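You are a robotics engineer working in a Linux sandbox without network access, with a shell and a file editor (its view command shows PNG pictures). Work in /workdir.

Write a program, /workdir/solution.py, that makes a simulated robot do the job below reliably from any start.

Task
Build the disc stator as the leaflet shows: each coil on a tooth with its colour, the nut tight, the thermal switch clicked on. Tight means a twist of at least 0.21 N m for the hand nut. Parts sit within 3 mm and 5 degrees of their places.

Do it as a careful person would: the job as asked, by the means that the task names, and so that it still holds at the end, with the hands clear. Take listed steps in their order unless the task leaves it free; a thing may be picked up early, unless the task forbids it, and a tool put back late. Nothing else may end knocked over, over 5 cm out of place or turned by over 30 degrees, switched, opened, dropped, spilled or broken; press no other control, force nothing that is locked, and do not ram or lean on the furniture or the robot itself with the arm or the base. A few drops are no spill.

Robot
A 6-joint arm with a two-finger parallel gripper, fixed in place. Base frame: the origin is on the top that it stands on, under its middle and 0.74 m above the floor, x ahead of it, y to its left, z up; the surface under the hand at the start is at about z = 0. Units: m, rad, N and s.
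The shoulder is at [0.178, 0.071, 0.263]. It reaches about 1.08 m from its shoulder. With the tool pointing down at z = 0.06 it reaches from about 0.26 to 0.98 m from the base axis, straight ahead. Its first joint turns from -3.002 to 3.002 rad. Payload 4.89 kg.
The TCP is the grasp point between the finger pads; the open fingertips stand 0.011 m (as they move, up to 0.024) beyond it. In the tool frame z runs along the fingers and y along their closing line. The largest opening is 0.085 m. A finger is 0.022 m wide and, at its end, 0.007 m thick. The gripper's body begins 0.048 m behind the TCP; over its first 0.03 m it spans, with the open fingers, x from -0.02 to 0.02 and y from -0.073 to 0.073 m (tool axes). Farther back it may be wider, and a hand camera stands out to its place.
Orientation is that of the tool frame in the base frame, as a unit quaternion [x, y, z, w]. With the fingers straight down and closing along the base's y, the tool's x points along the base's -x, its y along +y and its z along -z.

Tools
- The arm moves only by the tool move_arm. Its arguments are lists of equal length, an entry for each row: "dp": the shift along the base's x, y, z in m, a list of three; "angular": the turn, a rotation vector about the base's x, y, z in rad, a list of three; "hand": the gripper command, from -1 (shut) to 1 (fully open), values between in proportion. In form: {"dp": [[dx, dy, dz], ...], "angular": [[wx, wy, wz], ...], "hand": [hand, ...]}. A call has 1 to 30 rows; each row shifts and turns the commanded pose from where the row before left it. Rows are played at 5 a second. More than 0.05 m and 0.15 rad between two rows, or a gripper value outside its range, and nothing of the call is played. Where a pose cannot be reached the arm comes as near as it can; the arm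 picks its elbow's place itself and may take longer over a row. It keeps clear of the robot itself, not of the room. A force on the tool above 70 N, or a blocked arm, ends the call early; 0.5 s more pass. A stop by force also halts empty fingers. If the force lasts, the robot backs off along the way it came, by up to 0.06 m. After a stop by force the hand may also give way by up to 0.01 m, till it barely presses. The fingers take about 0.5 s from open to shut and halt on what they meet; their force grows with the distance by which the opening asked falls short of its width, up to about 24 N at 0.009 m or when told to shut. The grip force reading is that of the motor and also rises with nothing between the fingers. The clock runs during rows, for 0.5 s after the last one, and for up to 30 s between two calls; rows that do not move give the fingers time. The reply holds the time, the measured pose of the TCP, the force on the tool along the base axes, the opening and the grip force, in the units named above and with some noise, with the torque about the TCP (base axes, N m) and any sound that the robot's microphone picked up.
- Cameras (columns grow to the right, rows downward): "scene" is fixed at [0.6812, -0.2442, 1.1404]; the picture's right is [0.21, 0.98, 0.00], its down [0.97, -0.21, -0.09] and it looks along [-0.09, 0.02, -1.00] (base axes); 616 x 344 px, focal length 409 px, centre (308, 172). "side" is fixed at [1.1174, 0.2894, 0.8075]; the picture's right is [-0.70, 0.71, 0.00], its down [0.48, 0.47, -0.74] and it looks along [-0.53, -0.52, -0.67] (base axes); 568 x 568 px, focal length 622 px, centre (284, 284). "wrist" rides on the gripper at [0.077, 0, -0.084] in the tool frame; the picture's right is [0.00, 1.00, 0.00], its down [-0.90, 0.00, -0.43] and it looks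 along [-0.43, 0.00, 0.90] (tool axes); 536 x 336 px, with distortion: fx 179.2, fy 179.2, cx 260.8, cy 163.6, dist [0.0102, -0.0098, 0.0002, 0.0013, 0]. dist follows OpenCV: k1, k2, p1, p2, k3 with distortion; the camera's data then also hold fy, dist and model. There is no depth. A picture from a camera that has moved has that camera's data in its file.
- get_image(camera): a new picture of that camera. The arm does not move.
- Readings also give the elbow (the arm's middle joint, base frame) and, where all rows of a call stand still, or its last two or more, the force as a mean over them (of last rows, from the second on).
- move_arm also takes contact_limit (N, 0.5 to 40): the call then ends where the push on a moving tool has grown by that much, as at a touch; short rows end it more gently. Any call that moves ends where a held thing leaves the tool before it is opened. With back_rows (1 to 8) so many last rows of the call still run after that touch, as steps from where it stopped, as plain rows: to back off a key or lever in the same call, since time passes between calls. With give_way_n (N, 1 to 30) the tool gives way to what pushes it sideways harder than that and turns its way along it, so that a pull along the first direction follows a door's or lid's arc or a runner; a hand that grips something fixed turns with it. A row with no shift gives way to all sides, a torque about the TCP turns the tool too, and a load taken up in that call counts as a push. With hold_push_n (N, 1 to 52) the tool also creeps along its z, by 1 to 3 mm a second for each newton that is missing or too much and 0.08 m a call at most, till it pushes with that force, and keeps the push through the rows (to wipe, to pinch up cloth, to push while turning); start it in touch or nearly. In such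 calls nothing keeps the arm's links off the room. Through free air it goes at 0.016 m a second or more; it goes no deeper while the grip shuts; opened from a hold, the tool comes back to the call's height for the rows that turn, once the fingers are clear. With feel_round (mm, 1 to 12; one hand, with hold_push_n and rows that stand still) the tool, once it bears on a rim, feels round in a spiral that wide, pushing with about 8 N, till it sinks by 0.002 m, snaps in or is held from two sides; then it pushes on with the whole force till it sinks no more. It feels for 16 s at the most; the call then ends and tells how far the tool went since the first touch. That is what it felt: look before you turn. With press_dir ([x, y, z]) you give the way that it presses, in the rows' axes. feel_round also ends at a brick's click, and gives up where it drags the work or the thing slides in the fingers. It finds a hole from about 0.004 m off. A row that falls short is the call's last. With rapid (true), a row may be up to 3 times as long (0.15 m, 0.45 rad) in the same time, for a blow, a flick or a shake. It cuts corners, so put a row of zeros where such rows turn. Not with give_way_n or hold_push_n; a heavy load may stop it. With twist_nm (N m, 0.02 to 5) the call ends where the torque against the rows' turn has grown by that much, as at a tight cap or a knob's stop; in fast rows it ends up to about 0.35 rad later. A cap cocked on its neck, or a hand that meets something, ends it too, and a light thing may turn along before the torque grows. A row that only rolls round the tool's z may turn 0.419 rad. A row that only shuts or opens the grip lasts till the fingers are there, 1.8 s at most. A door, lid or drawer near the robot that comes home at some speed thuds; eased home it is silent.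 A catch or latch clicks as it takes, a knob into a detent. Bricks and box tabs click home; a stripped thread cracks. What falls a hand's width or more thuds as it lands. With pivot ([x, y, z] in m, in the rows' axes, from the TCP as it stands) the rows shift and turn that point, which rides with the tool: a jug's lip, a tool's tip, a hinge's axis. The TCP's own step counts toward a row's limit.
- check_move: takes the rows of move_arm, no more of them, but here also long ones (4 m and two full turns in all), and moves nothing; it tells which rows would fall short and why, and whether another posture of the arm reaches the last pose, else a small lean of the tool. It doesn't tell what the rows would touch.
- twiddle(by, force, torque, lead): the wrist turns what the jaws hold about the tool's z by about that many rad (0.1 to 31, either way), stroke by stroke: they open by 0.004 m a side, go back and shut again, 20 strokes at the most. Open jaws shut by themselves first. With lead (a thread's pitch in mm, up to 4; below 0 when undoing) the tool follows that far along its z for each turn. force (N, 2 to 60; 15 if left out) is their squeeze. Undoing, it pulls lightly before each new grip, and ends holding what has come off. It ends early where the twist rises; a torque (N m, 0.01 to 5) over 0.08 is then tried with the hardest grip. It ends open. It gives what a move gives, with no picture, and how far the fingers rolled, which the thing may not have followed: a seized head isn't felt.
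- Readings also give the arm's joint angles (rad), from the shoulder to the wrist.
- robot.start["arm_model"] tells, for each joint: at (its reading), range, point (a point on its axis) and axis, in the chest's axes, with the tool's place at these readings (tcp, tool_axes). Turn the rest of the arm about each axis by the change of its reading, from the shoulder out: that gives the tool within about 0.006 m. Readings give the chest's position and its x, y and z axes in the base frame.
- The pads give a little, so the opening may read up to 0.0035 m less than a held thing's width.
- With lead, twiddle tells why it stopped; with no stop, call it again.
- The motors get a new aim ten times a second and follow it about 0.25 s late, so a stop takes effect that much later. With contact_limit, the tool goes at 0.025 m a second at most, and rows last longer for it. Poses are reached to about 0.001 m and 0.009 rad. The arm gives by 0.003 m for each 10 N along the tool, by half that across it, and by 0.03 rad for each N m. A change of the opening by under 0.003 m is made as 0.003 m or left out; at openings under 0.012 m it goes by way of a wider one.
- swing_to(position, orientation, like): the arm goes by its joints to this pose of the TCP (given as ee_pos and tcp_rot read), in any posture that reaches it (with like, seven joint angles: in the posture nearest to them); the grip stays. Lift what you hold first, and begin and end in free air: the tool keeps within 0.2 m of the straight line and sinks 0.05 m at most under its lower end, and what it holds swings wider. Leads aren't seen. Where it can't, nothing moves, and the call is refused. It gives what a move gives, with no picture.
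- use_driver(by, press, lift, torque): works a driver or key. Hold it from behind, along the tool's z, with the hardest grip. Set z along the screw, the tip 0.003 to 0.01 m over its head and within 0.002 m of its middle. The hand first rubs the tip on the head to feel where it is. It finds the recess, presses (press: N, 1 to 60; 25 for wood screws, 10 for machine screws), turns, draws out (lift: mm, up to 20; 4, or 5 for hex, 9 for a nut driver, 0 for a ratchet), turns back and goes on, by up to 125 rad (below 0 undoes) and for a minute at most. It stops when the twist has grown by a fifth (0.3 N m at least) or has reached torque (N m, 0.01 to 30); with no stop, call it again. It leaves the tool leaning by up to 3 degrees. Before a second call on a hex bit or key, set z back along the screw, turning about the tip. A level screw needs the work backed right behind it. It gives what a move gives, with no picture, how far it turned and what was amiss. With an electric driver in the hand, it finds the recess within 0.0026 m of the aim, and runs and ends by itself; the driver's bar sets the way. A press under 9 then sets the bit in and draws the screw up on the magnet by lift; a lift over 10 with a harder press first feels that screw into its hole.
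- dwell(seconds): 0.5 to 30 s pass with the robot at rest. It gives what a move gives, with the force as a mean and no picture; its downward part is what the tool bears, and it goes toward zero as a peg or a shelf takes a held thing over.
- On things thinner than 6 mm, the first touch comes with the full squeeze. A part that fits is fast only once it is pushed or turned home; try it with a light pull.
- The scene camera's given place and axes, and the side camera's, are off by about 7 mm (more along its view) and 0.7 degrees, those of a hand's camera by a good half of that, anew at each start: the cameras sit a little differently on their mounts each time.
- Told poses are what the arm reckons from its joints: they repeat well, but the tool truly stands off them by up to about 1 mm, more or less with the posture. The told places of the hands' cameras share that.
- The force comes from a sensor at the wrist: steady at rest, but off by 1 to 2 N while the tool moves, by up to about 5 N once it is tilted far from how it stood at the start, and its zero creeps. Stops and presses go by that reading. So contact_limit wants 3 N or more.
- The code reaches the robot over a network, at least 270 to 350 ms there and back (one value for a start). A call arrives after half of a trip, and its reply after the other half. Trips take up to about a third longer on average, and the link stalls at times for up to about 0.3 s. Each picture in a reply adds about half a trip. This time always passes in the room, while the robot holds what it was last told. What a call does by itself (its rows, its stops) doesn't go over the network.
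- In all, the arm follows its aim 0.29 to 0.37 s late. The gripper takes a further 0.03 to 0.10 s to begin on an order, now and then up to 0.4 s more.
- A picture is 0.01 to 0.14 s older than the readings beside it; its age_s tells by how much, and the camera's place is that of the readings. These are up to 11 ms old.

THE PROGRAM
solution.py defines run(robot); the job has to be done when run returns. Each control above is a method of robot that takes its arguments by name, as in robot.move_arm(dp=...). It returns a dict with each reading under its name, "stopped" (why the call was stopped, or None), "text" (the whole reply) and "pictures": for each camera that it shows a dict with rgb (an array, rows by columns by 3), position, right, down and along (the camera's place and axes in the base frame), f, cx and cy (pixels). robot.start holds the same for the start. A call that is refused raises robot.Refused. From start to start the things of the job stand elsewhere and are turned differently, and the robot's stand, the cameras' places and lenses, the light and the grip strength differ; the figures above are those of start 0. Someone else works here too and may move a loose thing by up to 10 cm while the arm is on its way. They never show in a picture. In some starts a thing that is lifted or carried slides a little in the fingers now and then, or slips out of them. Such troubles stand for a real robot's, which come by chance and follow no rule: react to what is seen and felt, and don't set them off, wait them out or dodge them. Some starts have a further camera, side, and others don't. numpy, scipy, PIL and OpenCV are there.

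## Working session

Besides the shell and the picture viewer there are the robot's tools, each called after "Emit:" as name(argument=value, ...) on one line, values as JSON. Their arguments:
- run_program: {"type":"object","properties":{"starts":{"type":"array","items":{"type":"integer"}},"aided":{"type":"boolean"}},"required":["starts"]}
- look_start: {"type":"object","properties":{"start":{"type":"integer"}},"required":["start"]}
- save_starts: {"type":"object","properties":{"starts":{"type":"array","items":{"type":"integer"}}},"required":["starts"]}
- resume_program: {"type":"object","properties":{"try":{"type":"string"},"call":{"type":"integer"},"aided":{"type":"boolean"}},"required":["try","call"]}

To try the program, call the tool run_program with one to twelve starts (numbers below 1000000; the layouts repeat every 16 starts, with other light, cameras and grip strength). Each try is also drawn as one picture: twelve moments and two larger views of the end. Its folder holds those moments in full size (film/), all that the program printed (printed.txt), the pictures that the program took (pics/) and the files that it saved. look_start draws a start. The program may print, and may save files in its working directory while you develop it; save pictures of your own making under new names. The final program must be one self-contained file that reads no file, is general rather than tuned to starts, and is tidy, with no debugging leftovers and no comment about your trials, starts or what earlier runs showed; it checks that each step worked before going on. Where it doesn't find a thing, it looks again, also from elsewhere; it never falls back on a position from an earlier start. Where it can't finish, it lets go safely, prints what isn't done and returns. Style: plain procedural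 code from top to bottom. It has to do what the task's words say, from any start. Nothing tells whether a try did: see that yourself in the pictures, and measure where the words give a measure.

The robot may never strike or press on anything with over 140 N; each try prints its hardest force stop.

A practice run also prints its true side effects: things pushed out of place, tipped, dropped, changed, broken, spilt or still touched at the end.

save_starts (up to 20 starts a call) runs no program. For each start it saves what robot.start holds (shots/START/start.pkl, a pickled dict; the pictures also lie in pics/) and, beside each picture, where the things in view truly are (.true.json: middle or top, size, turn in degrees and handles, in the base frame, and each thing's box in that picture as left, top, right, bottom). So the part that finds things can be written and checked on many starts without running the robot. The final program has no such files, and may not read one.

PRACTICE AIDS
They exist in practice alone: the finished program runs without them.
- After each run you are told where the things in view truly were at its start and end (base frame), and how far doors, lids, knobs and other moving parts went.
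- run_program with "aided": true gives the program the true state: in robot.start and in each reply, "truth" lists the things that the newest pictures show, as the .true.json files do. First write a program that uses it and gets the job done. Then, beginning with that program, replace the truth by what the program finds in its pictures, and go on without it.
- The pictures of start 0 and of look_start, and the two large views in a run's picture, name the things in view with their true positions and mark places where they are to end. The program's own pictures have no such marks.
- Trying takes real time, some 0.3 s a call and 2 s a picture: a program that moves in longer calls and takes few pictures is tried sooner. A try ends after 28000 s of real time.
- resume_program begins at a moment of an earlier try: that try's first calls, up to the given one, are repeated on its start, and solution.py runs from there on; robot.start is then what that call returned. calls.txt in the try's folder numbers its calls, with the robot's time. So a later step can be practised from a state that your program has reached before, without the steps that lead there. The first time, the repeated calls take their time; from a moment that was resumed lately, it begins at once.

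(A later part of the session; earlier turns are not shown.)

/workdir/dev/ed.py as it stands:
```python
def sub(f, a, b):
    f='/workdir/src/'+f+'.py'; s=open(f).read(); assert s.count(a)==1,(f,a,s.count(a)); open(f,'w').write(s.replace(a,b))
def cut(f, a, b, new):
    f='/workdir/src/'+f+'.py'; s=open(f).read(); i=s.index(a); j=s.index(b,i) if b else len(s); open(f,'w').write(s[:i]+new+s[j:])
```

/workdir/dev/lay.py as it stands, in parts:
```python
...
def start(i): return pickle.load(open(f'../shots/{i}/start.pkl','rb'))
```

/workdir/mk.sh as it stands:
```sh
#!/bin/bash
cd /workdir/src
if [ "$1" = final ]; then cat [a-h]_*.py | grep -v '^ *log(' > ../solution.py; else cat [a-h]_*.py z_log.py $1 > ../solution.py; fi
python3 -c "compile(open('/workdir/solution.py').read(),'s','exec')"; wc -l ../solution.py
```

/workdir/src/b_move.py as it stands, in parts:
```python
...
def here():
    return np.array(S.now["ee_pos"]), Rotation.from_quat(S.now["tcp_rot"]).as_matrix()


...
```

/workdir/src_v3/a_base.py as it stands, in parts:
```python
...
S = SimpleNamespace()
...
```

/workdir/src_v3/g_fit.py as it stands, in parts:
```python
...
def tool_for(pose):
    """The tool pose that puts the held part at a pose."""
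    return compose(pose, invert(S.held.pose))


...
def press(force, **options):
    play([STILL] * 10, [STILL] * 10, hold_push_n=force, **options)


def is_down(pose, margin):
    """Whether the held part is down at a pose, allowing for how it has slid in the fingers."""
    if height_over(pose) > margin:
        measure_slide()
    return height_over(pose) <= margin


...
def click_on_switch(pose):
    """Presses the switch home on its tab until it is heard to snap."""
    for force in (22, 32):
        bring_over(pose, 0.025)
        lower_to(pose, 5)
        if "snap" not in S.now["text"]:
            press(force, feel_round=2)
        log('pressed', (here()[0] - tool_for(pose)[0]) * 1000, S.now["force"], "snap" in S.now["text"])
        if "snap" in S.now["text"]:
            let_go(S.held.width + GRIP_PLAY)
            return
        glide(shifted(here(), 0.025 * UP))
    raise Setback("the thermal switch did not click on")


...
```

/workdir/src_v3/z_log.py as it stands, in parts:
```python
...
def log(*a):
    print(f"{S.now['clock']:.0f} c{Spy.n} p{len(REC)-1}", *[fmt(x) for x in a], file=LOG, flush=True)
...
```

```bash
cd /workdir && awk '$2>1110 && $2<1140' runs/048_start119/calls.txt | tr '\n' ';'; cat > solution.py <<'E'
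def run(robot):
    print(robot.start['ee_pos'], robot.start['force'])
    r = robot.move_arm(dp=[[0,0,0]]*10, angular=[[0,0,0]]*10, hand=[-1]*10, hold_push_n=22)
    print(r['stopped'], r['ee_pos'], r['force'], [l for l in r['text'].split('\n') if 'heard' in l])
E
grep -h 'lower thermal' runs/04[45]*/log.txt runs/03[78]*/log.txt | sed -E 's/.*\[//; s/\].*//' | awk '{printf "%s ", $3}'
```

```text
515 1112.0 s move_arm;516 1113.2 s move_arm;517 1113.5 s get_image;518 1115.0 s move_arm;519 1117.7 s move_arm;520 1135.3 s move_arm;521 1136.5 s move_arm;522 1138.1 s move_arm;523 1138.4 s get_image;1.30 0.3001 8.50 8.60 8.60 8.80 8.80 10.00 8.30 9.10 8.80 8.50 8.70 8.70 9.40 8.40 8.50 8.20 0.4002 8.60 8.80 8.50 -0.3008 7.60 8.90 -0.2008 9.20 10.00 8.00 1.0999 1.30 8.20 8.77 8.40 1.20 8.80 8.60 8.90 7.60 8.30 8.60 0.0982 8.80 9.30 8.90 8.60 8.40 8.60 1.20 
```

Emit:
resume_program(try="048_start119", call=519)

```text
start 119: the program ran to its end; ended at 1121 s after 1 calls; force stops 0; side effects: st sensor is still touched; picture: runs/049_start119/film.png
truly, at the start (base frame, m): red coil middle [0.253, -0.217, 0.012], turned 159.0 degrees; yellow coil middle [0.413, -0.644, 0.012], turned 147.0 degrees; blue coil middle [0.262, -0.697, 0.012], turned 114.0 degrees; red coil middle [0.568, -0.677, 0.012], turned 180.0 degrees; yellow coil middle [0.407, -0.525, 0.012], turned -38.0 degrees; blue coil middle [0.281, -0.361, 0.012], turned -134.0 degrees; red coil middle [0.47, -0.819, 0.012], turned -159.0 degrees; yellow coil middle [-0.195, -0.375, 0.012], turned 89.0 degrees; blue coil middle [0.092, -0.61, 0.012], turned 2.0 degrees; centre bush middle [0.351, -0.419, 0.012], turned 35.0 degrees; connection board middle [-0.042, -0.442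, 0.009], turned -131.0 degrees; hand nut middle [-0.006, -0.255, 0.008], turned -130.0 degrees; thermal switch middle [0.323, -0.589, 0.008], turned -143.0 degrees
truly, at the end (base frame, m): red coil middle [0.123, -0.542, 0.034], turned -135.0 degrees; yellow coil middle [0.116, -0.464, 0.034], turned 145.0 degrees; blue coil middle [0.192, -0.444, 0.034], turned 65.0 degrees; red coil middle [0.225, -0.515, 0.034], turned -15.0 degrees; yellow coil middle [0.221, -0.474, 0.034], turned 25.0 degrees; blue coil middle [0.106, -0.504, 0.034], turned -175.0 degrees; red coil middle [0.151, -0.439, 0.034], turned 105.0 degrees; yellow coil middle [0.161, -0.559, 0.034], turned -95.0 degrees; blue coil middle [0.201, -0.548, 0.034], turned -55.0 degrees; centre bush middle [0.167, -0.499, 0.034], turned -56.0 degrees; connection board middle [0.167, -0.499, 0.055], turned 139.0 degrees; hand nut middle [0.166, -0.499, 0.072], turned 122.0 degrees; thermal switch middle [0.237, -0.428, 0.035], turned 136.0 degrees; leaflet middle [-0.006, -0.724, 0.133], turned 135.0 degrees
[0.2371, -0.4278, 0.0543] [0.0, 0.2, 0.6]
None [0.2369, -0.4278, 0.053] [-0.8, 6.7, 22.1] ['heard: snap']
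```

```bash
cd /workdir && grep -H -A2 -E 'lower thermal switch \[[^ ]+ [^ ]+ (1\.|0\.|-0\.)' runs/04[45]*/log.txt runs/03[78]*/log.txt | sed -E 's#runs/##; s#/log.txt##; s/; the commanded pose is now the measured one//' | grep -v seated | cut -c1-150
```

```text
044_start100:1054 c511 p97 lower thermal switch [0.00 -0.21 1.30] (0.3 0.3 0.8)
044_start100-1054 c512 p97 !! stopped in row 10: it sank and bears again, or is held from two sides (heard: snap) [0.378 -0.5699 0.0542]
044_start100-1064 c512 p97 pressed [0.3029 -0.0114 -0.0013] (0.1 0 0.7) True
--
044_start101:847 c404 p74 lower thermal switch [0.3211 0.6545 0.3001] (2 -2 -1.1)
044_start101-847 c404 p74 pressed [0.3211 0.6545 0.3001] (2 -2 -1.1) True
--
045_start118:945 c445 p84 lower thermal switch [0.3619 -0.2423 0.4002] (-0.9 -1.1 -2.2)
045_start118-945 c445 p84 pressed [0.3619 -0.2423 0.4002] (-0.9 -1.1 -2.2) True
--
045_start123:1051 c481 p96 lower thermal switch [0.3478 -0.7427 -0.3008] (1.9 -2.4 -6)
045_start123-1051 c481 p96 pressed [0.3478 -0.7427 -0.3008] (1.9 -2.4 -6) True
--
037_start79:962 c455 p83 lower thermal switch [0.0308 -0.4088 -0.2008] (1.3 -1.2 -3.3)
037_start79-962 c455 p83 pressed [0.0308 -0.4088 -0.2008] (1.3 -1.2 -3.3) True
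--
037_start83:1070 c491 p96 lower thermal switch [0.9605 -0.1985 1.0999] (0.6 -0.6 1.6)
037_start83-1070 c492 p96 !! stopped in row 10: it sank and bears again, or is held from two sides (heard: snap) [0.52 -0.1843 0.0535]
037_start83-1078 c492 p96 pressed [0.4605 0.4015 -0.1001] (1.3 -1.3 2.2) True
--
037_start84:1436 c624 p129 lower thermal switch [0.48 -0.45 1.30] (0 0.4 1.3)
037_start84-1453 c625 p129 pressed [0.28 0.25 1.30] (-2.2 -2.6 8.5) False
037_start84-1456 c628 p130 held thermal switch [0.0538 -0.4803 -1.0293] 1
--
037_start87:1068 c505 p91 lower thermal switch [0.53 0.47 1.20] (0.2 0.2 1.6)
037_start87-1086 c506 p91 pressed [0.3271 0.3735 1.1008] (4.2 2.4 8.4) False
037_start87-1089 c509 p92 held thermal switch [0.0619 -0.239 0.4894] 0.875
--
038_start91:1082 c484 p92 lower thermal switch [-0.0882 0.5904 0.0982] (1.5 -1.1 -2.3)
038_start91-1082 c484 p92 pressed [-0.0882 0.5904 0.0982] (1.5 -1.1 -2.3) True
--
038_start98:1088 c526 p98 lower thermal switch [0.19 0.36 1.20] (0.1 -0.3 1.3)
038_start98-1088 c527 p98 !! stopped in row 10: it sank and bears again, or is held from two sides (heard: snap) [0.5193 -0.1844 0.0543]
038_start98-1103 c527 p98 pressed [-0.415 -0.2372 0.3013] (1.1 0 1.1) True
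```

```bash
cd /workdir/dev && python3 - <<'E'
from ed import *
sub('g_fit','''        if "snap" not in S.now["text"]:
            press(force, feel_round=2)
''','''        if not is_down(pose, 0.004):
            press(force, feel_round=2)
        if "snap" not in S.now["text"] and is_down(pose, 0.004):
            press(force)
''')
E
sed -n '/^def click_on_switch/,/^def fit_next/p' ../src/g_fit.py; cd .. && ./mk.sh
```

```text
def click_on_switch(pose):
    """Presses the switch home on its tab until it is heard to snap."""
    for force in (22, 32):
        bring_over(pose, 0.025)
        lower_to(pose, 5)
        if not is_down(pose, 0.004):
            press(force, feel_round=2)
        if "snap" not in S.now["text"] and is_down(pose, 0.004):
            press(force)
        log('pressed', (here()[0] - tool_for(pose)[0]) * 1000, S.now["force"], "snap" in S.now["text"])
        if "snap" in S.now["text"]:
            let_go(S.held.width + GRIP_PLAY)
            return
        glide(shifted(here(), 0.025 * UP))
    raise Setback("the thermal switch did not click on")


def fit_next(kind):
1406 ../solution.py
```

```bash
cd /workdir/dev && python3 - <<'E'
from ed import *
sub('g_fit','''        if not is_down(pose, 0.004):
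            press(force, feel_round=2)
        if "snap" not in S.now["text"] and is_down(pose, 0.004):
            press(force)
        log('pressed', (here()[0] - tool_for(pose)[0]) * 1000, S.now["force"], "snap" in S.now["text"])
        if "snap" in S.now["text"]:
''','''        if not has_snapped() and not is_down(pose, 0.004):
            press(force, feel_round=2)
        if not has_snapped() and is_down(pose, 0.004):
            press(force)
        log('pressed', (here()[0] - tool_for(pose)[0]) * 1000, S.now["force"], has_snapped())
        if has_snapped():
''')
sub('g_fit','def click_on_switch(pose):','''def has_snapped():
    return "snap" in S.now["text"]


def click_on_switch(pose):''')
E
cd .. && ./mk.sh && rm -rf src_v4 && cp -r src src_v4
```

```text
1410 ../solution.py
```

Emit:
run_program(starts=[124,125,126,127,128,129,130,131,132,133,134,135])

```text
start 124: the program ran to its end; ended at 825 s after 408 calls; force stops 0; side effects: none; picture: runs/050_start124/film.png
truly, at the start (base frame, m): red coil middle [0.451, -0.427, 0.012], turned -142.0 degrees; yellow coil middle [0.691, -0.249, 0.012], turned 148.0 degrees; blue coil middle [0.844, -0.449, 0.012], turned -57.0 degrees; red coil middle [0.602, -0.111, 0.012], turned 25.0 degrees; yellow coil middle [0.955, -0.233, 0.012], turned -137.0 degrees; blue coil middle [0.408, -0.106, 0.012], turned 31.0 degrees; red coil middle [0.707, -0.397, 0.012], turned 3.0 degrees; yellow coil middle [0.209, -0.34, 0.012], turned 114.0 degrees; blue coil middle [0.318, -0.286, 0.012], turned 131.0 degrees; centre bush middle [0.788, -0.207, 0.012], turned 49.0 degrees; connection board middle [0.352, -0.409, 0.009], turned 83.0 degrees; hand nut middle [0.255, -0.415, 0.008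], turned -27.0 degrees; thermal switch middle [0.79, -0.3, 0.008], turned 27.0 degrees
truly, at the end (base frame, m): red coil middle [0.52, -0.346, 0.034], turned -90.0 degrees; yellow coil middle [0.541, -0.228, 0.034], turned 70.0 degrees; blue coil middle [0.481, -0.332, 0.034], turned -130.0 degrees; red coil middle [0.572, -0.254, 0.034], turned 30.0 degrees; yellow coil middle [0.559, -0.331, 0.034], turned -50.0 degrees; blue coil middle [0.499, -0.227, 0.034], turned 110.0 degrees; red coil middle [0.467, -0.254, 0.034], turned 150.0 degrees; yellow coil middle [0.46, -0.296, 0.034], turned -170.0 degrees; blue coil middle [0.58, -0.295, 0.034], turned -10.0 degrees; centre bush middle [0.52, -0.285, 0.034], turned 1.0 degrees; connection board middle [0.52, -0.285, 0.055], turned 128.0 degrees; hand nut middle [0.52, -0.285, 0.072], turned 4.0 degrees; thermal switch middle [0.52, -0.185, 0.035], turned -180.0 degrees; leaflet middle [0.592, -0.598, 0.133], turned 179.0 degrees
The stator is built.

start 125: the program ran to its end; ended at 2 s after 2 calls; force stops 0; side effects: none; picture: runs/050_start125/film.png
truly, at the start (base frame, m): red coil middle [0.124, -0.308, 0.012], turned 60.0 degrees; yellow coil middle [0.422, -0.72, 0.012], turned -26.0 degrees; blue coil middle [0.389, -0.851, 0.012], turned 157.0 degrees; red coil middle [0.336, -0.553, 0.012], turned 146.0 degrees; yellow coil middle [0.281, -0.648, 0.012], turned 26.0 degrees; blue coil middle [0.297, -0.388, 0.012], turned 155.0 degrees; red coil middle [0.228, -0.89, 0.012], turned -51.0 degrees; yellow coil middle [0.03, -0.422, 0.012], turned -35.0 degrees; blue coil middle [-0.114, -0.332, 0.012], turned 153.0 degrees; centre bush middle [0.263, -0.818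, 0.012], turned -115.0 degrees; connection board middle [-0.111, -0.509, 0.009], turned 144.0 degrees; hand nut middle [-0.201, -0.396, 0.008], turned -165.0 degrees; thermal switch middle [0.089, -0.71, 0.008], turned -31.0 degrees; new carbon brush middle [-0.158, -0.153, 0.029], turned 135.0 degrees; scrap tray middle [-0.255, -0.219, 0.015], turned 135.0 degrees; new carbon brush middle [-0.196, -0.115, 0.029], turned 135.0 degrees
truly, at the end (base frame, m): red coil middle [0.124, -0.308, 0.012], turned 60.0 degrees; yellow coil middle [0.422, -0.72, 0.012], turned -26.0 degrees; blue coil middle [0.389, -0.851, 0.012], turned 157.0 degrees; red coil middle [0.336, -0.553, 0.012], turned 146.0 degrees; yellow coil middle [0.281, -0.648, 0.012], turned 26.0 degrees; blue coil middle [0.297, -0.388, 0.012], turned 155.0 degrees; red coil middle [0.228, -0.89, 0.012], turned -51.0 degrees; yellow coil middle [0.03, -0.422, 0.012], turned -35.0 degrees; blue coil middle [-0.114, -0.332, 0.012], turned 153.0 degrees; centre bush middle [0.263, -0.818, 0.012], turned -115.0 degrees; connection board middle [-0.111, -0.509, 0.009], turned 144.0 degrees; hand nut middle [-0.201, -0.396, 0.008], turned -165.0 degrees; thermal switch middle [0.089, -0.71, 0.008], turned -31.0 degrees; new carbon brush middle [-0.158, -0.153, 0.029], turned 135.0 degrees; scrap tray middle [-0.255, -0.219, 0.015], turned 135.0 degrees; new carbon brush middle [-0.196, -0.115, 0.029], turned 135.0 degrees
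Stopped: the arm found no way into the posture that it needs. Not done: red coil, yellow coil, blue coil, centre bush, connection board, hand nut, thermal switch.

start 126: the program ran to its end; ended at 851 s after 423 calls; force stops 0; side effects: none; picture: runs/050_start126/film.png
truly, at the start (base frame, m): red coil middle [0.335, -0.165, 0.012], turned 24.0 degrees; yellow coil middle [0.838, -0.048, 0.012], turned -174.0 degrees; blue coil middle [1.005, -0.193, 0.012], turned 48.0 degrees; red coil middle [0.859, -0.376, 0.012], turned -172.0 degrees; yellow coil middle [1.029, -0.272, 0.012], turned -90.0 degrees; blue coil middle [0.32, -0.392, 0.012], turned -89.0 degrees; red coil middle [0.871, -0.254, 0.012], turned -143.0 degrees; yellow coil middle [0.595, -0.045, 0.012], turned 13.0 degrees; blue coil middle [0.357, -0.266, 0.012], turned 123.0 degrees; centre bush middle [0.909, -0.106, 0.012], turned 88.0 degrees; connection board middle [0.501, -0.267, 0.009], turned 137.0 degrees; hand nut middle [0.543, -0.382, 0.008], turned 19.0 degrees; thermal switch middle [0.911, -0.176, 0.008], turned 94.0 degrees
truly, at the end (base frame, m): red coil middle [0.618, -0.204, 0.034], turned 150.0 degrees; yellow coil middle [0.709, -0.281, 0.034], turned -50.0 degrees; blue coil middle [0.649, -0.177, 0.034], turned 110.0 degrees; red coil middle [0.723, -0.205, 0.034], turned 30.0 degrees; yellow coil middle [0.691, -0.177, 0.034], turned 69.0 degrees; blue coil middle [0.73, -0.245, 0.034], turned -10.0 degrees; red coil middle [0.67, -0.296, 0.034], turned -90.0 degrees; yellow coil middle [0.61, -0.245, 0.034], turned -170.0 degrees; blue coil middle [0.631, -0.281, 0.034], turned -130.0 degrees; centre bush middle [0.67,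 -0.235, 0.034], turned -47.0 degrees; connection board middle [0.67, -0.234, 0.055], turned 136.0 degrees; hand nut middle [0.67, -0.235, 0.072], turned 1.0 degrees; thermal switch middle [0.67, -0.135, 0.035], turned 180.0 degrees; leaflet middle [0.694, -0.541, 0.133], turned 177.0 degrees
The stator is built.

start 127: the program ran to its end; ended at 4190 s after 2315 calls; force stops 0; side effects: none; picture: runs/050_start127/film.png
truly, at the start (base frame, m): red coil middle [0.221, -0.279, 0.012], turned -38.0 degrees; yellow coil middle [0.706, -0.287, 0.012], turned -7.0 degrees; blue coil middle [0.756, -0.41, 0.012], turned 135.0 degrees; red coil middle [0.875, -0.43, 0.012], turned -80.0 degrees; yellow coil middle [0.513, -0.046, 0.012], turned -30.0 degrees; blue coil middle [0.297, -0.167, 0.012], turned -34.0 degrees; red coil middle [0.833, -0.213, 0.012], turned -56.0 degrees; yellow coil middle [0.1, -0.341, 0.012], turned 101.0 degrees; blue coil middle [0.168, -0.446, 0.012], turned 161.0 degrees; centre bush middle [0.605, -0.072, 0.012], turned -160.0 degrees; connection board middle [0.326, -0.416, 0.009], turned -104.0 degrees; hand nut middle [0.439, -0.449, 0.008], turned -62.0 degrees; thermal switch middle [0.536, -0.45, 0.008], turned -3.0 degrees; leaflet middle [0.479, -0.602, 0.133], turned -177.0 degrees; new carbon brush middle [-0.003, -0.22, 0.029], turned -180.0 degrees; scrap tray middle [-0.025, -0.335, 0.015], turned -180.0 degrees
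truly, at the end (base frame, m): red coil middle [0.47, -0.346, 0.034], turned -90.0 degrees; yellow coil middle [0.491, -0.228, 0.034], turned 69.0 degrees; blue coil middle [0.431, -0.332, 0.034], turned -130.0 degrees; red coil middle [0.523, -0.254, 0.034], turned 30.0 degrees; yellow coil middle [0.41, -0.296, 0.034], turned -170.0 degrees; blue coil middle [0.53, -0.295, 0.034], turned -10.0 degrees; red coil middle [0.417, -0.254, 0.034], turned 150.0 degrees; yellow coil middle [0.509, -0.332, 0.034], turned -50.0 degrees; blue coil middle [0.449, -0.228, 0.034], turned 110.0 degrees; centre bush middle [0.47, -0.285, 0.034], turned -70.0 degrees; connection board middle [0.47, -0.285, 0.055], turned -149.0 degrees; hand nut middle [0.47, -0.285, 0.072], turned -85.0 degrees; thermal switch middle [0.71, -0.345, 0.013], turned -24.0 degrees; leaflet middle [0.479, -0.602, 0.133], turned -177.0 degrees
Trying again: the fingers did not close on the blue coil.
Trying again: the fingers did not close on the centre bush.
Trying again: a centre bush lies out of reach.
Trying again: the thermal switch could not be laid ready.
Trying again: the thermal switch could not be laid ready.
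Trying again: the thermal switch could not be laid ready.
Trying again: the thermal switch could not be laid ready.
Trying again: the thermal switch could not be laid ready.
Trying again: the thermal switch could not be laid ready.
Trying again: the thermal switch could not be laid ready.
Trying again: the thermal switch could not be laid ready.
Trying again: the thermal switch could not be laid ready.
Trying again: the thermal switch could not be laid ready.
Trying again: the thermal switch could not be laid ready.
Trying again: the thermal switch could not be laid ready.
Trying again: the thermal switch could not be laid ready.
Trying again: the thermal switch could not be laid ready.
Trying again: the thermal switch could not be laid ready.
Trying again: the thermal switch could not be laid ready.
Stopped: the thermal switch could not be fitted. Not done: thermal switch.

start 128: the program ran to its end; ended at 1434 s after 673 calls; force stops 0; side effects: none; picture: runs/050_start128/film.png
truly, at the start (base frame, m): red coil middle [0.402, -0.39, 0.012], turned 166.0 degrees; yellow coil middle [0.771, -0.341, 0.012], turned -168.0 degrees; blue coil middle [0.888, -0.392, 0.012], turned -116.0 degrees; red coil middle [0.628, -0.085, 0.012], turned 12.0 degrees; yellow coil middle [0.753, -0.058, 0.012], turned 89.0 degrees; blue coil middle [0.252, -0.207, 0.012], turned -111.0 degrees; red coil middle [0.849, -0.226, 0.012], turned -36.0 degrees; yellow coil middle [0.515, -0.026, 0.012], turned 21.0 degrees; blue coil middle [0.296, -0.385, 0.012], turned -3.0 degrees; centre bush middle [0.667, -0.296, 0.012], turned 52.0 degrees; connection board middle [0.165, -0.376, 0.009], turned 15.0 degrees; hand nut middle [0.297, -0.123,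 0.008], turned -142.0 degrees; thermal switch middle [0.756, -0.273, 0.008], turned -2.0 degrees; leaflet middle [0.484, -0.557, 0.133], turned -179.0 degrees
truly, at the end (base frame, m): red coil middle [0.523, -0.204, 0.034], turned 30.0 degrees; yellow coil middle [0.509, -0.281, 0.034], turned -50.0 degrees; blue coil middle [0.449, -0.178, 0.034], turned 110.0 degrees; red coil middle [0.418, -0.204, 0.034], turned 150.0 degrees; yellow coil middle [0.491, -0.178, 0.034], turned 70.0 degrees; blue coil middle [0.431, -0.281, 0.034], turned -130.0 degrees; red coil middle [0.471, -0.296, 0.034], turned -90.0 degrees; yellow coil middle [0.41, -0.245, 0.034], turned -170.0 degrees; blue coil middle [0.53, -0.246, 0.034], turned -10.0 degrees; centre bush middle [0.47, -0.235, 0.034], turned 142.0 degrees; connection board middle [0.47, -0.235, 0.055], turned 60.0 degrees; hand nut middle [0.47, -0.235, 0.072], turned 30.0 degrees; thermal switch middle [0.47, -0.135, 0.035], turned -180.0 degrees; leaflet middle [0.484, -0.557, 0.133], turned -179.0 degrees
Trying again: the red coil slipped out of the fingers.
Trying again: the blue coil slipped out of the fingers.
Trying again: the hand nut slipped out of the fingers.
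Trying again: the hand nut slipped out of the fingers.
Trying again: the hand nut is upside down.
Trying again: the hand nut slipped out of the fingers.
The stator is built.

start 129: the program ran to its end; ended at 1143 s after 473 calls; force stops 0; side effects: none; picture: runs/050_start129/film.png
truly, at the start (base frame, m): red coil middle [0.356, -0.377, 0.012], turned -86.0 degrees; yellow coil middle [0.679, -0.384, 0.012], turned -119.0 degrees; blue coil middle [0.844, -0.336, 0.012], turned 136.0 degrees; red coil middle [0.708, -0.247, 0.012], turned -162.0 degrees; yellow coil middle [0.758, -0.086, 0.012], turned -92.0 degrees; blue coil middle [0.464, -0.043, 0.012], turned 111.0 degrees; red coil middle [0.966, -0.168, 0.012], turned 43.0 degrees; yellow coil middle [0.237, -0.345, 0.012], turned 141.0 degrees; blue coil middle [0.274, -0.223, 0.012], turned 145.0 degrees; centre bush middle [0.762, -0.33, 0.012], turned -105.0 degrees; connection board middle [0.347, -0.114, 0.009], turned -110.0 degrees; hand nut middle [0.158, -0.255, 0.008], turned 4.0 degrees; thermal switch middle [0.831, -0.238, 0.008], turned 147.0 degrees; leaflet middle [0.529, -0.546, 0.133], turned -177.0 degrees
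truly, at the end (base frame, m): red coil middle [0.52, -0.296, 0.034], turned -90.0 degrees; yellow coil middle [0.46, -0.245, 0.034], turned -170.0 degrees; blue coil middle [0.5, -0.177, 0.034], turned 110.0 degrees; red coil middle [0.573, -0.205, 0.034], turned 30.0 degrees; yellow coil middle [0.56, -0.282, 0.034], turned -50.0 degrees; blue coil middle [0.48, -0.282, 0.034], turned -130.0 degrees; red coil middle [0.467, -0.205, 0.034], turned 150.0 degrees; yellow coil middle [0.541, -0.177, 0.034], turned 70.0 degrees; blue coil middle [0.58, -0.246, 0.034], turned -10.0 degrees; centre bush middle [0.52, -0.235, 0.034], turned -17.0 degrees; connection board middle [0.52, -0.235, 0.055], turned -111.0 degrees; hand nut middle [0.52, -0.235, 0.072], turned 32.0 degrees; thermal switch middle [0.52, -0.135, 0.035], turned 180.0 degrees; leaflet middle [0.529, -0.546, 0.133], turned -177.0 degrees
The stator is built.

start 130: the program ran to its end; ended at 973 s after 460 calls; force stops 0; side effects: none; picture: runs/050_start130/film.png
truly, at the start (base frame, m): red coil middle [0.185, -0.254, 0.012], turned 9.0 degrees; yellow coil middle [0.946, -0.461, 0.012], turned -7.0 degrees; blue coil middle [0.805, -0.288, 0.012], turned 50.0 degrees; red coil middle [0.584, -0.11, 0.012], turned 30.0 degrees; yellow coil middle [0.764, -0.183, 0.012], turned 22.0 degrees; blue coil middle [0.475, -0.063, 0.012], turned -130.0 degrees; red coil middle [0.843, -0.399, 0.012], turned -120.0 degrees; yellow coil middle [0.187, -0.446, 0.012], turned -109.0 degrees; blue coil middle [0.242, -0.165, 0.012], turned -6.0 degrees; centre bush middle [0.894, -0.267, 0.012], turned -65.0 degrees; connection board middle [0.339, -0.361, 0.009], turned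 -115.0 degrees; hand nut middle [0.234, -0.356, 0.008], turned -94.0 degrees; thermal switch middle [0.761, -0.401, 0.008], turned 16.0 degrees
truly, at the end (base frame, m): red coil middle [0.573, -0.254, 0.034], turned 30.0 degrees; yellow coil middle [0.559, -0.331, 0.034], turned -49.0 degrees; blue coil middle [0.58, -0.295, 0.034], turned -10.0 degrees; red coil middle [0.521, -0.346, 0.034], turned -90.0 degrees; yellow coil middle [0.541, -0.227, 0.034], turned 70.0 degrees; blue coil middle [0.481, -0.331, 0.034], turned -130.0 degrees; red coil middle [0.468, -0.254, 0.034], turned 150.0 degrees; yellow coil middle [0.461, -0.296, 0.034], turned -170.0 degrees; blue coil middle [0.499, -0.227, 0.034], turned 110.0 degrees; centre bush middle [0.52, -0.285, 0.034], turned -155.0 degrees; connection board middle [0.52, -0.285, 0.055], turned -70.0 degrees; hand nut middle [0.52, -0.285, 0.072], turned -69.0 degrees; thermal switch middle [0.52, -0.185, 0.035], turned -180.0 degrees; leaflet middle [0.581, -0.599, 0.133], turned -176.0 degrees
The stator is built.

start 131: the program ran to its end; ended at 818 s after 388 calls; force stops 0; side effects: none; picture: runs/050_start131/film.png
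truly, at the start (base frame, m): red coil middle [0.629, -0.41, 0.012], turned 104.0 degrees; yellow coil middle [0.842, -0.3, 0.012], turned 98.0 degrees; blue coil middle [0.717, -0.338, 0.012], turned 29.0 degrees; red coil middle [0.92, -0.431, 0.012], turned -147.0 degrees; yellow coil middle [0.735, -0.023, 0.012], turned 87.0 degrees; blue coil middle [0.168, -0.442, 0.012], turned 41.0 degrees; red coil middle [0.723, -0.158, 0.012], turned 50.0 degrees; yellow coil middle [0.327, -0.253, 0.012], turned -92.0 degrees; blue coil middle [0.342, -0.147, 0.012], turned -146.0 degrees; centre bush middle [0.989, -0.294, 0.012], turned 74.0 degrees; connection board middle [0.318, -0.394, 0.009], turned -169.0 degrees; hand nut middle [0.447, -0.427, 0.008], turned -129.0 degrees; thermal switch middle [0.723, -0.268, 0.008], turned 160.0 degrees
truly, at the end (base frame, m): red coil middle [0.573, -0.254, 0.034], turned 30.0 degrees; yellow coil middle [0.56, -0.332, 0.034], turned -50.0 degrees; blue coil middle [0.481, -0.332, 0.034], turned -130.0 degrees; red coil middle [0.521, -0.346, 0.034], turned -90.0 degrees; yellow coil middle [0.461, -0.296, 0.034], turned -170.0 degrees; blue coil middle [0.58, -0.296, 0.034], turned -10.0 degrees; red coil middle [0.468, -0.254, 0.034], turned 150.0 degrees; yellow coil middle [0.541, -0.228, 0.034], turned 70.0 degrees; blue coil middle [0.5, -0.227, 0.034], turned 110.0 degrees; centre bush middle [0.521, -0.285, 0.034], turned 52.0 degrees; connection board middle [0.52, -0.285, 0.055], turned -123.0 degrees; hand nut middle [0.52, -0.285, 0.072], turned -150.0 degrees; thermal switch middle [0.52, -0.185, 0.035], turned 180.0 degrees; leaflet middle [0.585, -0.575, 0.133], turned 176.0 degrees
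The stator is built.

start 132: the program ran to its end; ended at 974 s after 471 calls; force stops 0; side effects: none; picture: runs/050_start132/film.png
truly, at the start (base frame, m): red coil middle [0.139, -0.457, 0.012], turned 41.0 degrees; yellow coil middle [0.371, -0.9, 0.012], turned 80.0 degrees; blue coil middle [0.152, -0.67, 0.012], turned -25.0 degrees; red coil middle [0.425, -0.765, 0.012], turned -177.0 degrees; yellow coil middle [0.468, -0.937, 0.012], turned 2.0 degrees; blue coil middle [0.285, -0.378, 0.012], turned -63.0 degrees; red coil middle [0.543, -0.754, 0.012], turned -127.0 degrees; yellow coil middle [0.025, -0.438, 0.012], turned 52.0 degrees; blue coil middle [0.344, -0.441, 0.012], turned 3.0 degrees; centre bush middle [0.68, -0.613, 0.012], turned 137.0 degrees; connection board middle [0.08, -0.52, 0.009], turned 136.0 degrees; hand nut middle [0.258, -0.474, 0.008], turned 98.0 degrees; thermal switch middle [0.263, -0.804, 0.008], turned 165.0 degrees; new carbon brush middle [0.019, -0.26, 0.029], turned 135.0 degrees; new carbon brush middle [-0.019, -0.221, 0.029], turned 135.0 degrees; scrap tray middle [-0.078, -0.325, 0.015], turned 135.0 degrees
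truly, at the end (base frame, m): red coil middle [0.366, -0.656, 0.034], turned -15.0 degrees; yellow coil middle [0.363, -0.615, 0.034], turned 25.0 degrees; blue coil middle [0.342, -0.69, 0.034], turned -55.0 degrees; red coil middle [0.265, -0.683, 0.034], turned -135.0 degrees; yellow coil middle [0.302, -0.701, 0.034], turned -95.0 degrees; blue coil middle [0.247, -0.645, 0.034], turned -175.0 degrees; red coil middle [0.292, -0.581, 0.034], turned 105.0 degrees; yellow coil middle [0.258, -0.606, 0.034], turned 145.0 degrees; blue coil middle [0.334, -0.585, 0.034], turned 65.0 degrees; centre bush middle [0.307, -0.64, 0.034], turned 136.0 degrees; connection board middle [0.308, -0.64, 0.055], turned 136.0 degrees; hand nut middle [0.308, -0.64, 0.072], turned 79.0 degrees; thermal switch middle [0.378, -0.569, 0.035], turned 135.0 degrees; leaflet middle [0.021, -0.772, 0.133], turned 131.0 degrees
The stator is built.

start 133: the program ran to its end; ended at 928 s after 418 calls; force stops 0; side effects: none; picture: runs/050_start133/film.png
truly, at the start (base frame, m): red coil middle [0.353, -0.439, 0.012], turned 61.0 degrees; yellow coil middle [0.433, -0.132, 0.012], turned 109.0 degrees; blue coil middle [0.725, -0.318, 0.012], turned 30.0 degrees; red coil middle [0.7, -0.208, 0.012], turned 56.0 degrees; yellow coil middle [0.618, -0.259, 0.012], turned 68.0 degrees; blue coil middle [0.358, -0.123, 0.012], turned -95.0 degrees; red coil middle [0.596, -0.402, 0.012], turned 137.0 degrees; yellow coil middle [0.196, -0.118, 0.012], turned 20.0 degrees; blue coil middle [0.104, -0.293, 0.012], turned 67.0 degrees; centre bush middle [0.427, -0.441, 0.012], turned 158.0 degrees; connection board middle [0.233, -0.3, 0.009], turned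 170.0 degrees; hand nut middle [0.149, -0.518, 0.008], turned 109.0 degrees; thermal switch middle [0.855, -0.402, 0.008], turned -175.0 degrees; leaflet middle [0.484, -0.592, 0.133], turned -179.0 degrees
truly, at the end (base frame, m): red coil middle [0.473, -0.255, 0.034], turned 30.0 degrees; yellow coil middle [0.441, -0.228, 0.034], turned 71.0 degrees; blue coil middle [0.479, -0.296, 0.034], turned -10.0 degrees; red coil middle [0.368, -0.255, 0.034], turned 150.0 degrees; yellow coil middle [0.459, -0.331, 0.034], turned -50.0 degrees; blue coil middle [0.381, -0.332, 0.034], turned -130.0 degrees; red coil middle [0.421, -0.346, 0.034], turned -90.0 degrees; yellow coil middle [0.361, -0.296, 0.034], turned -170.0 degrees; blue coil middle [0.399, -0.228, 0.034], turned 110.0 degrees; centre bush middle [0.42, -0.285, 0.034], turned -111.0 degrees; connection board middle [0.42, -0.285, 0.055], turned -145.0 degrees; hand nut middle [0.42, -0.285, 0.072], turned -159.0 degrees; thermal switch middle [0.42, -0.185, 0.035], turned 180.0 degrees; leaflet middle [0.484, -0.592, 0.133], turned -179.0 degrees
The stator is built.

start 134: the program ran to its end; ended at 956 s after 449 calls; force stops 0; side effects: none; picture: runs/050_start134/film.png
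truly, at the start (base frame, m): red coil middle [0.523, -0.36, 0.012], turned -86.0 degrees; yellow coil middle [0.953, -0.229, 0.012], turned -13.0 degrees; blue coil middle [0.681, -0.173, 0.012], turned -2.0 degrees; red coil middle [0.794, -0.304, 0.012], turned -135.0 degrees; yellow coil middle [0.653, -0.237, 0.012], turned 88.0 degrees; blue coil middle [0.293, -0.101, 0.012], turned 49.0 degrees; red coil middle [0.803, -0.112, 0.012], turned -11.0 degrees; yellow coil middle [0.513, -0.033, 0.012], turned -107.0 degrees; blue coil middle [0.447, -0.383, 0.012], turned -123.0 degrees; centre bush middle [0.771, -0.405, 0.012], turned -164.0 degrees; connection board middle [0.207, -0.402, 0.009], turned 18.0 degrees; hand nut middle [0.166, -0.134, 0.008], turned 176.0 degrees; thermal switch middle [0.656, -0.414, 0.008], turned 130.0 degrees; leaflet middle [0.505, -0.552, 0.133], turned 177.0 degrees
truly, at the end (base frame, m): red coil middle [0.418, -0.204, 0.034], turned 149.0 degrees; yellow coil middle [0.491, -0.178, 0.034], turned 70.0 degrees; blue coil middle [0.53, -0.246, 0.034], turned -10.0 degrees; red coil middle [0.47, -0.296, 0.034], turned -90.0 degrees; yellow coil middle [0.41, -0.246, 0.034], turned -170.0 degrees; blue coil middle [0.45, -0.178, 0.034], turned 110.0 degrees; red coil middle [0.523, -0.204, 0.034], turned 30.0 degrees; yellow coil middle [0.509, -0.282, 0.034], turned -50.0 degrees; blue coil middle [0.431, -0.281, 0.034], turned -130.0 degrees; centre bush middle [0.47, -0.235, 0.034], turned 151.0 degrees; connection board middle [0.47, -0.235, 0.055], turned 153.0 degrees; hand nut middle [0.47, -0.235, 0.072], turned 114.0 degrees; thermal switch middle [0.47, -0.135, 0.035], turned 179.0 degrees; leaflet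 middle [0.505, -0.552, 0.133], turned 177.0 degrees
The stator is built.

start 135: the program ran to its end; ended at 955 s after 491 calls; force stops 0; side effects: none; picture: runs/050_start135/film.png
truly, at the start (base frame, m): red coil middle [0.253, -0.217, 0.012], turned 159.0 degrees; yellow coil middle [0.413, -0.644, 0.012], turned 147.0 degrees; blue coil middle [0.262, -0.698, 0.012], turned 114.0 degrees; red coil middle [0.568, -0.677, 0.012], turned 180.0 degrees; yellow coil middle [0.407, -0.525, 0.012], turned -38.0 degrees; blue coil middle [0.281, -0.361, 0.012], turned -134.0 degrees; red coil middle [0.47, -0.819, 0.012], turned -159.0 degrees; yellow coil middle [-0.195, -0.375, 0.012], turned 89.0 degrees; blue coil middle [0.092, -0.61, 0.012], turned 2.0 degrees; centre bush middle [0.35, -0.419, 0.012], turned 35.0 degrees; connection board middle [-0.042, -0.442, 0.009], turned -131.0 degrees; hand nut middle [-0.006, -0.255, 0.008], turned -130.0 degrees; thermal switch middle [0.323, -0.589, 0.008], turned -143.0 degrees
truly, at the end (base frame, m): red coil middle [0.123, -0.541, 0.034], turned -135.0 degrees; yellow coil middle [0.116, -0.464, 0.034], turned 145.0 degrees; blue coil middle [0.192, -0.444, 0.034], turned 65.0 degrees; red coil middle [0.225, -0.515, 0.034], turned -15.0 degrees; yellow coil middle [0.221, -0.473, 0.034], turned 25.0 degrees; blue coil middle [0.105, -0.504, 0.034], turned -175.0 degrees; red coil middle [0.15, -0.439, 0.034], turned 105.0 degrees; yellow coil middle [0.161, -0.559, 0.034], turned -95.0 degrees; blue coil middle [0.2, -0.548, 0.034], turned -55.0 degrees; centre bush middle [0.166, -0.499, 0.034], turned -56.0 degrees; connection board middle [0.166, -0.499, 0.055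], turned 138.0 degrees; hand nut middle [0.166, -0.499, 0.072], turned 129.0 degrees; thermal switch middle [0.237, -0.428, 0.035], turned 135.0 degrees; leaflet middle [-0.006, -0.724, 0.133], turned 135.0 degrees
Trying again: the red coil slipped out of the fingers.
The stator is built.
```

```bash
cd /workdir; ls; ls runs | tail -30; wc -l src/*.py
```

```text
dev
mk.sh
pics
runs
shots
solution.py
src
src_v1
src_v2
src_v3
src_v4
start0
tmp
044_start109
044_start110
044_start111
045_start112
045_start113
045_start114
045_start115
045_start116
045_start117
045_start118
045_start119
045_start120
045_start121
045_start122
045_start123
047_start119
048_start119
049_start119
050_start124
050_start125
050_start126
050_start127
050_start128
050_start129
050_start130
050_start131
050_start132
050_start133
050_start134
050_start135
  217 src/a_base.py
  256 src/b_move.py
  118 src/c_stator.py
  221 src/d_parts.py
  152 src/e_find.py
  191 src/f_handle.py
  223 src/g_fit.py
   23 src/z_gather.py
   32 src/z_log.py
    8 src/z_r.py
   32 src/z_x.py
 1473 total
```

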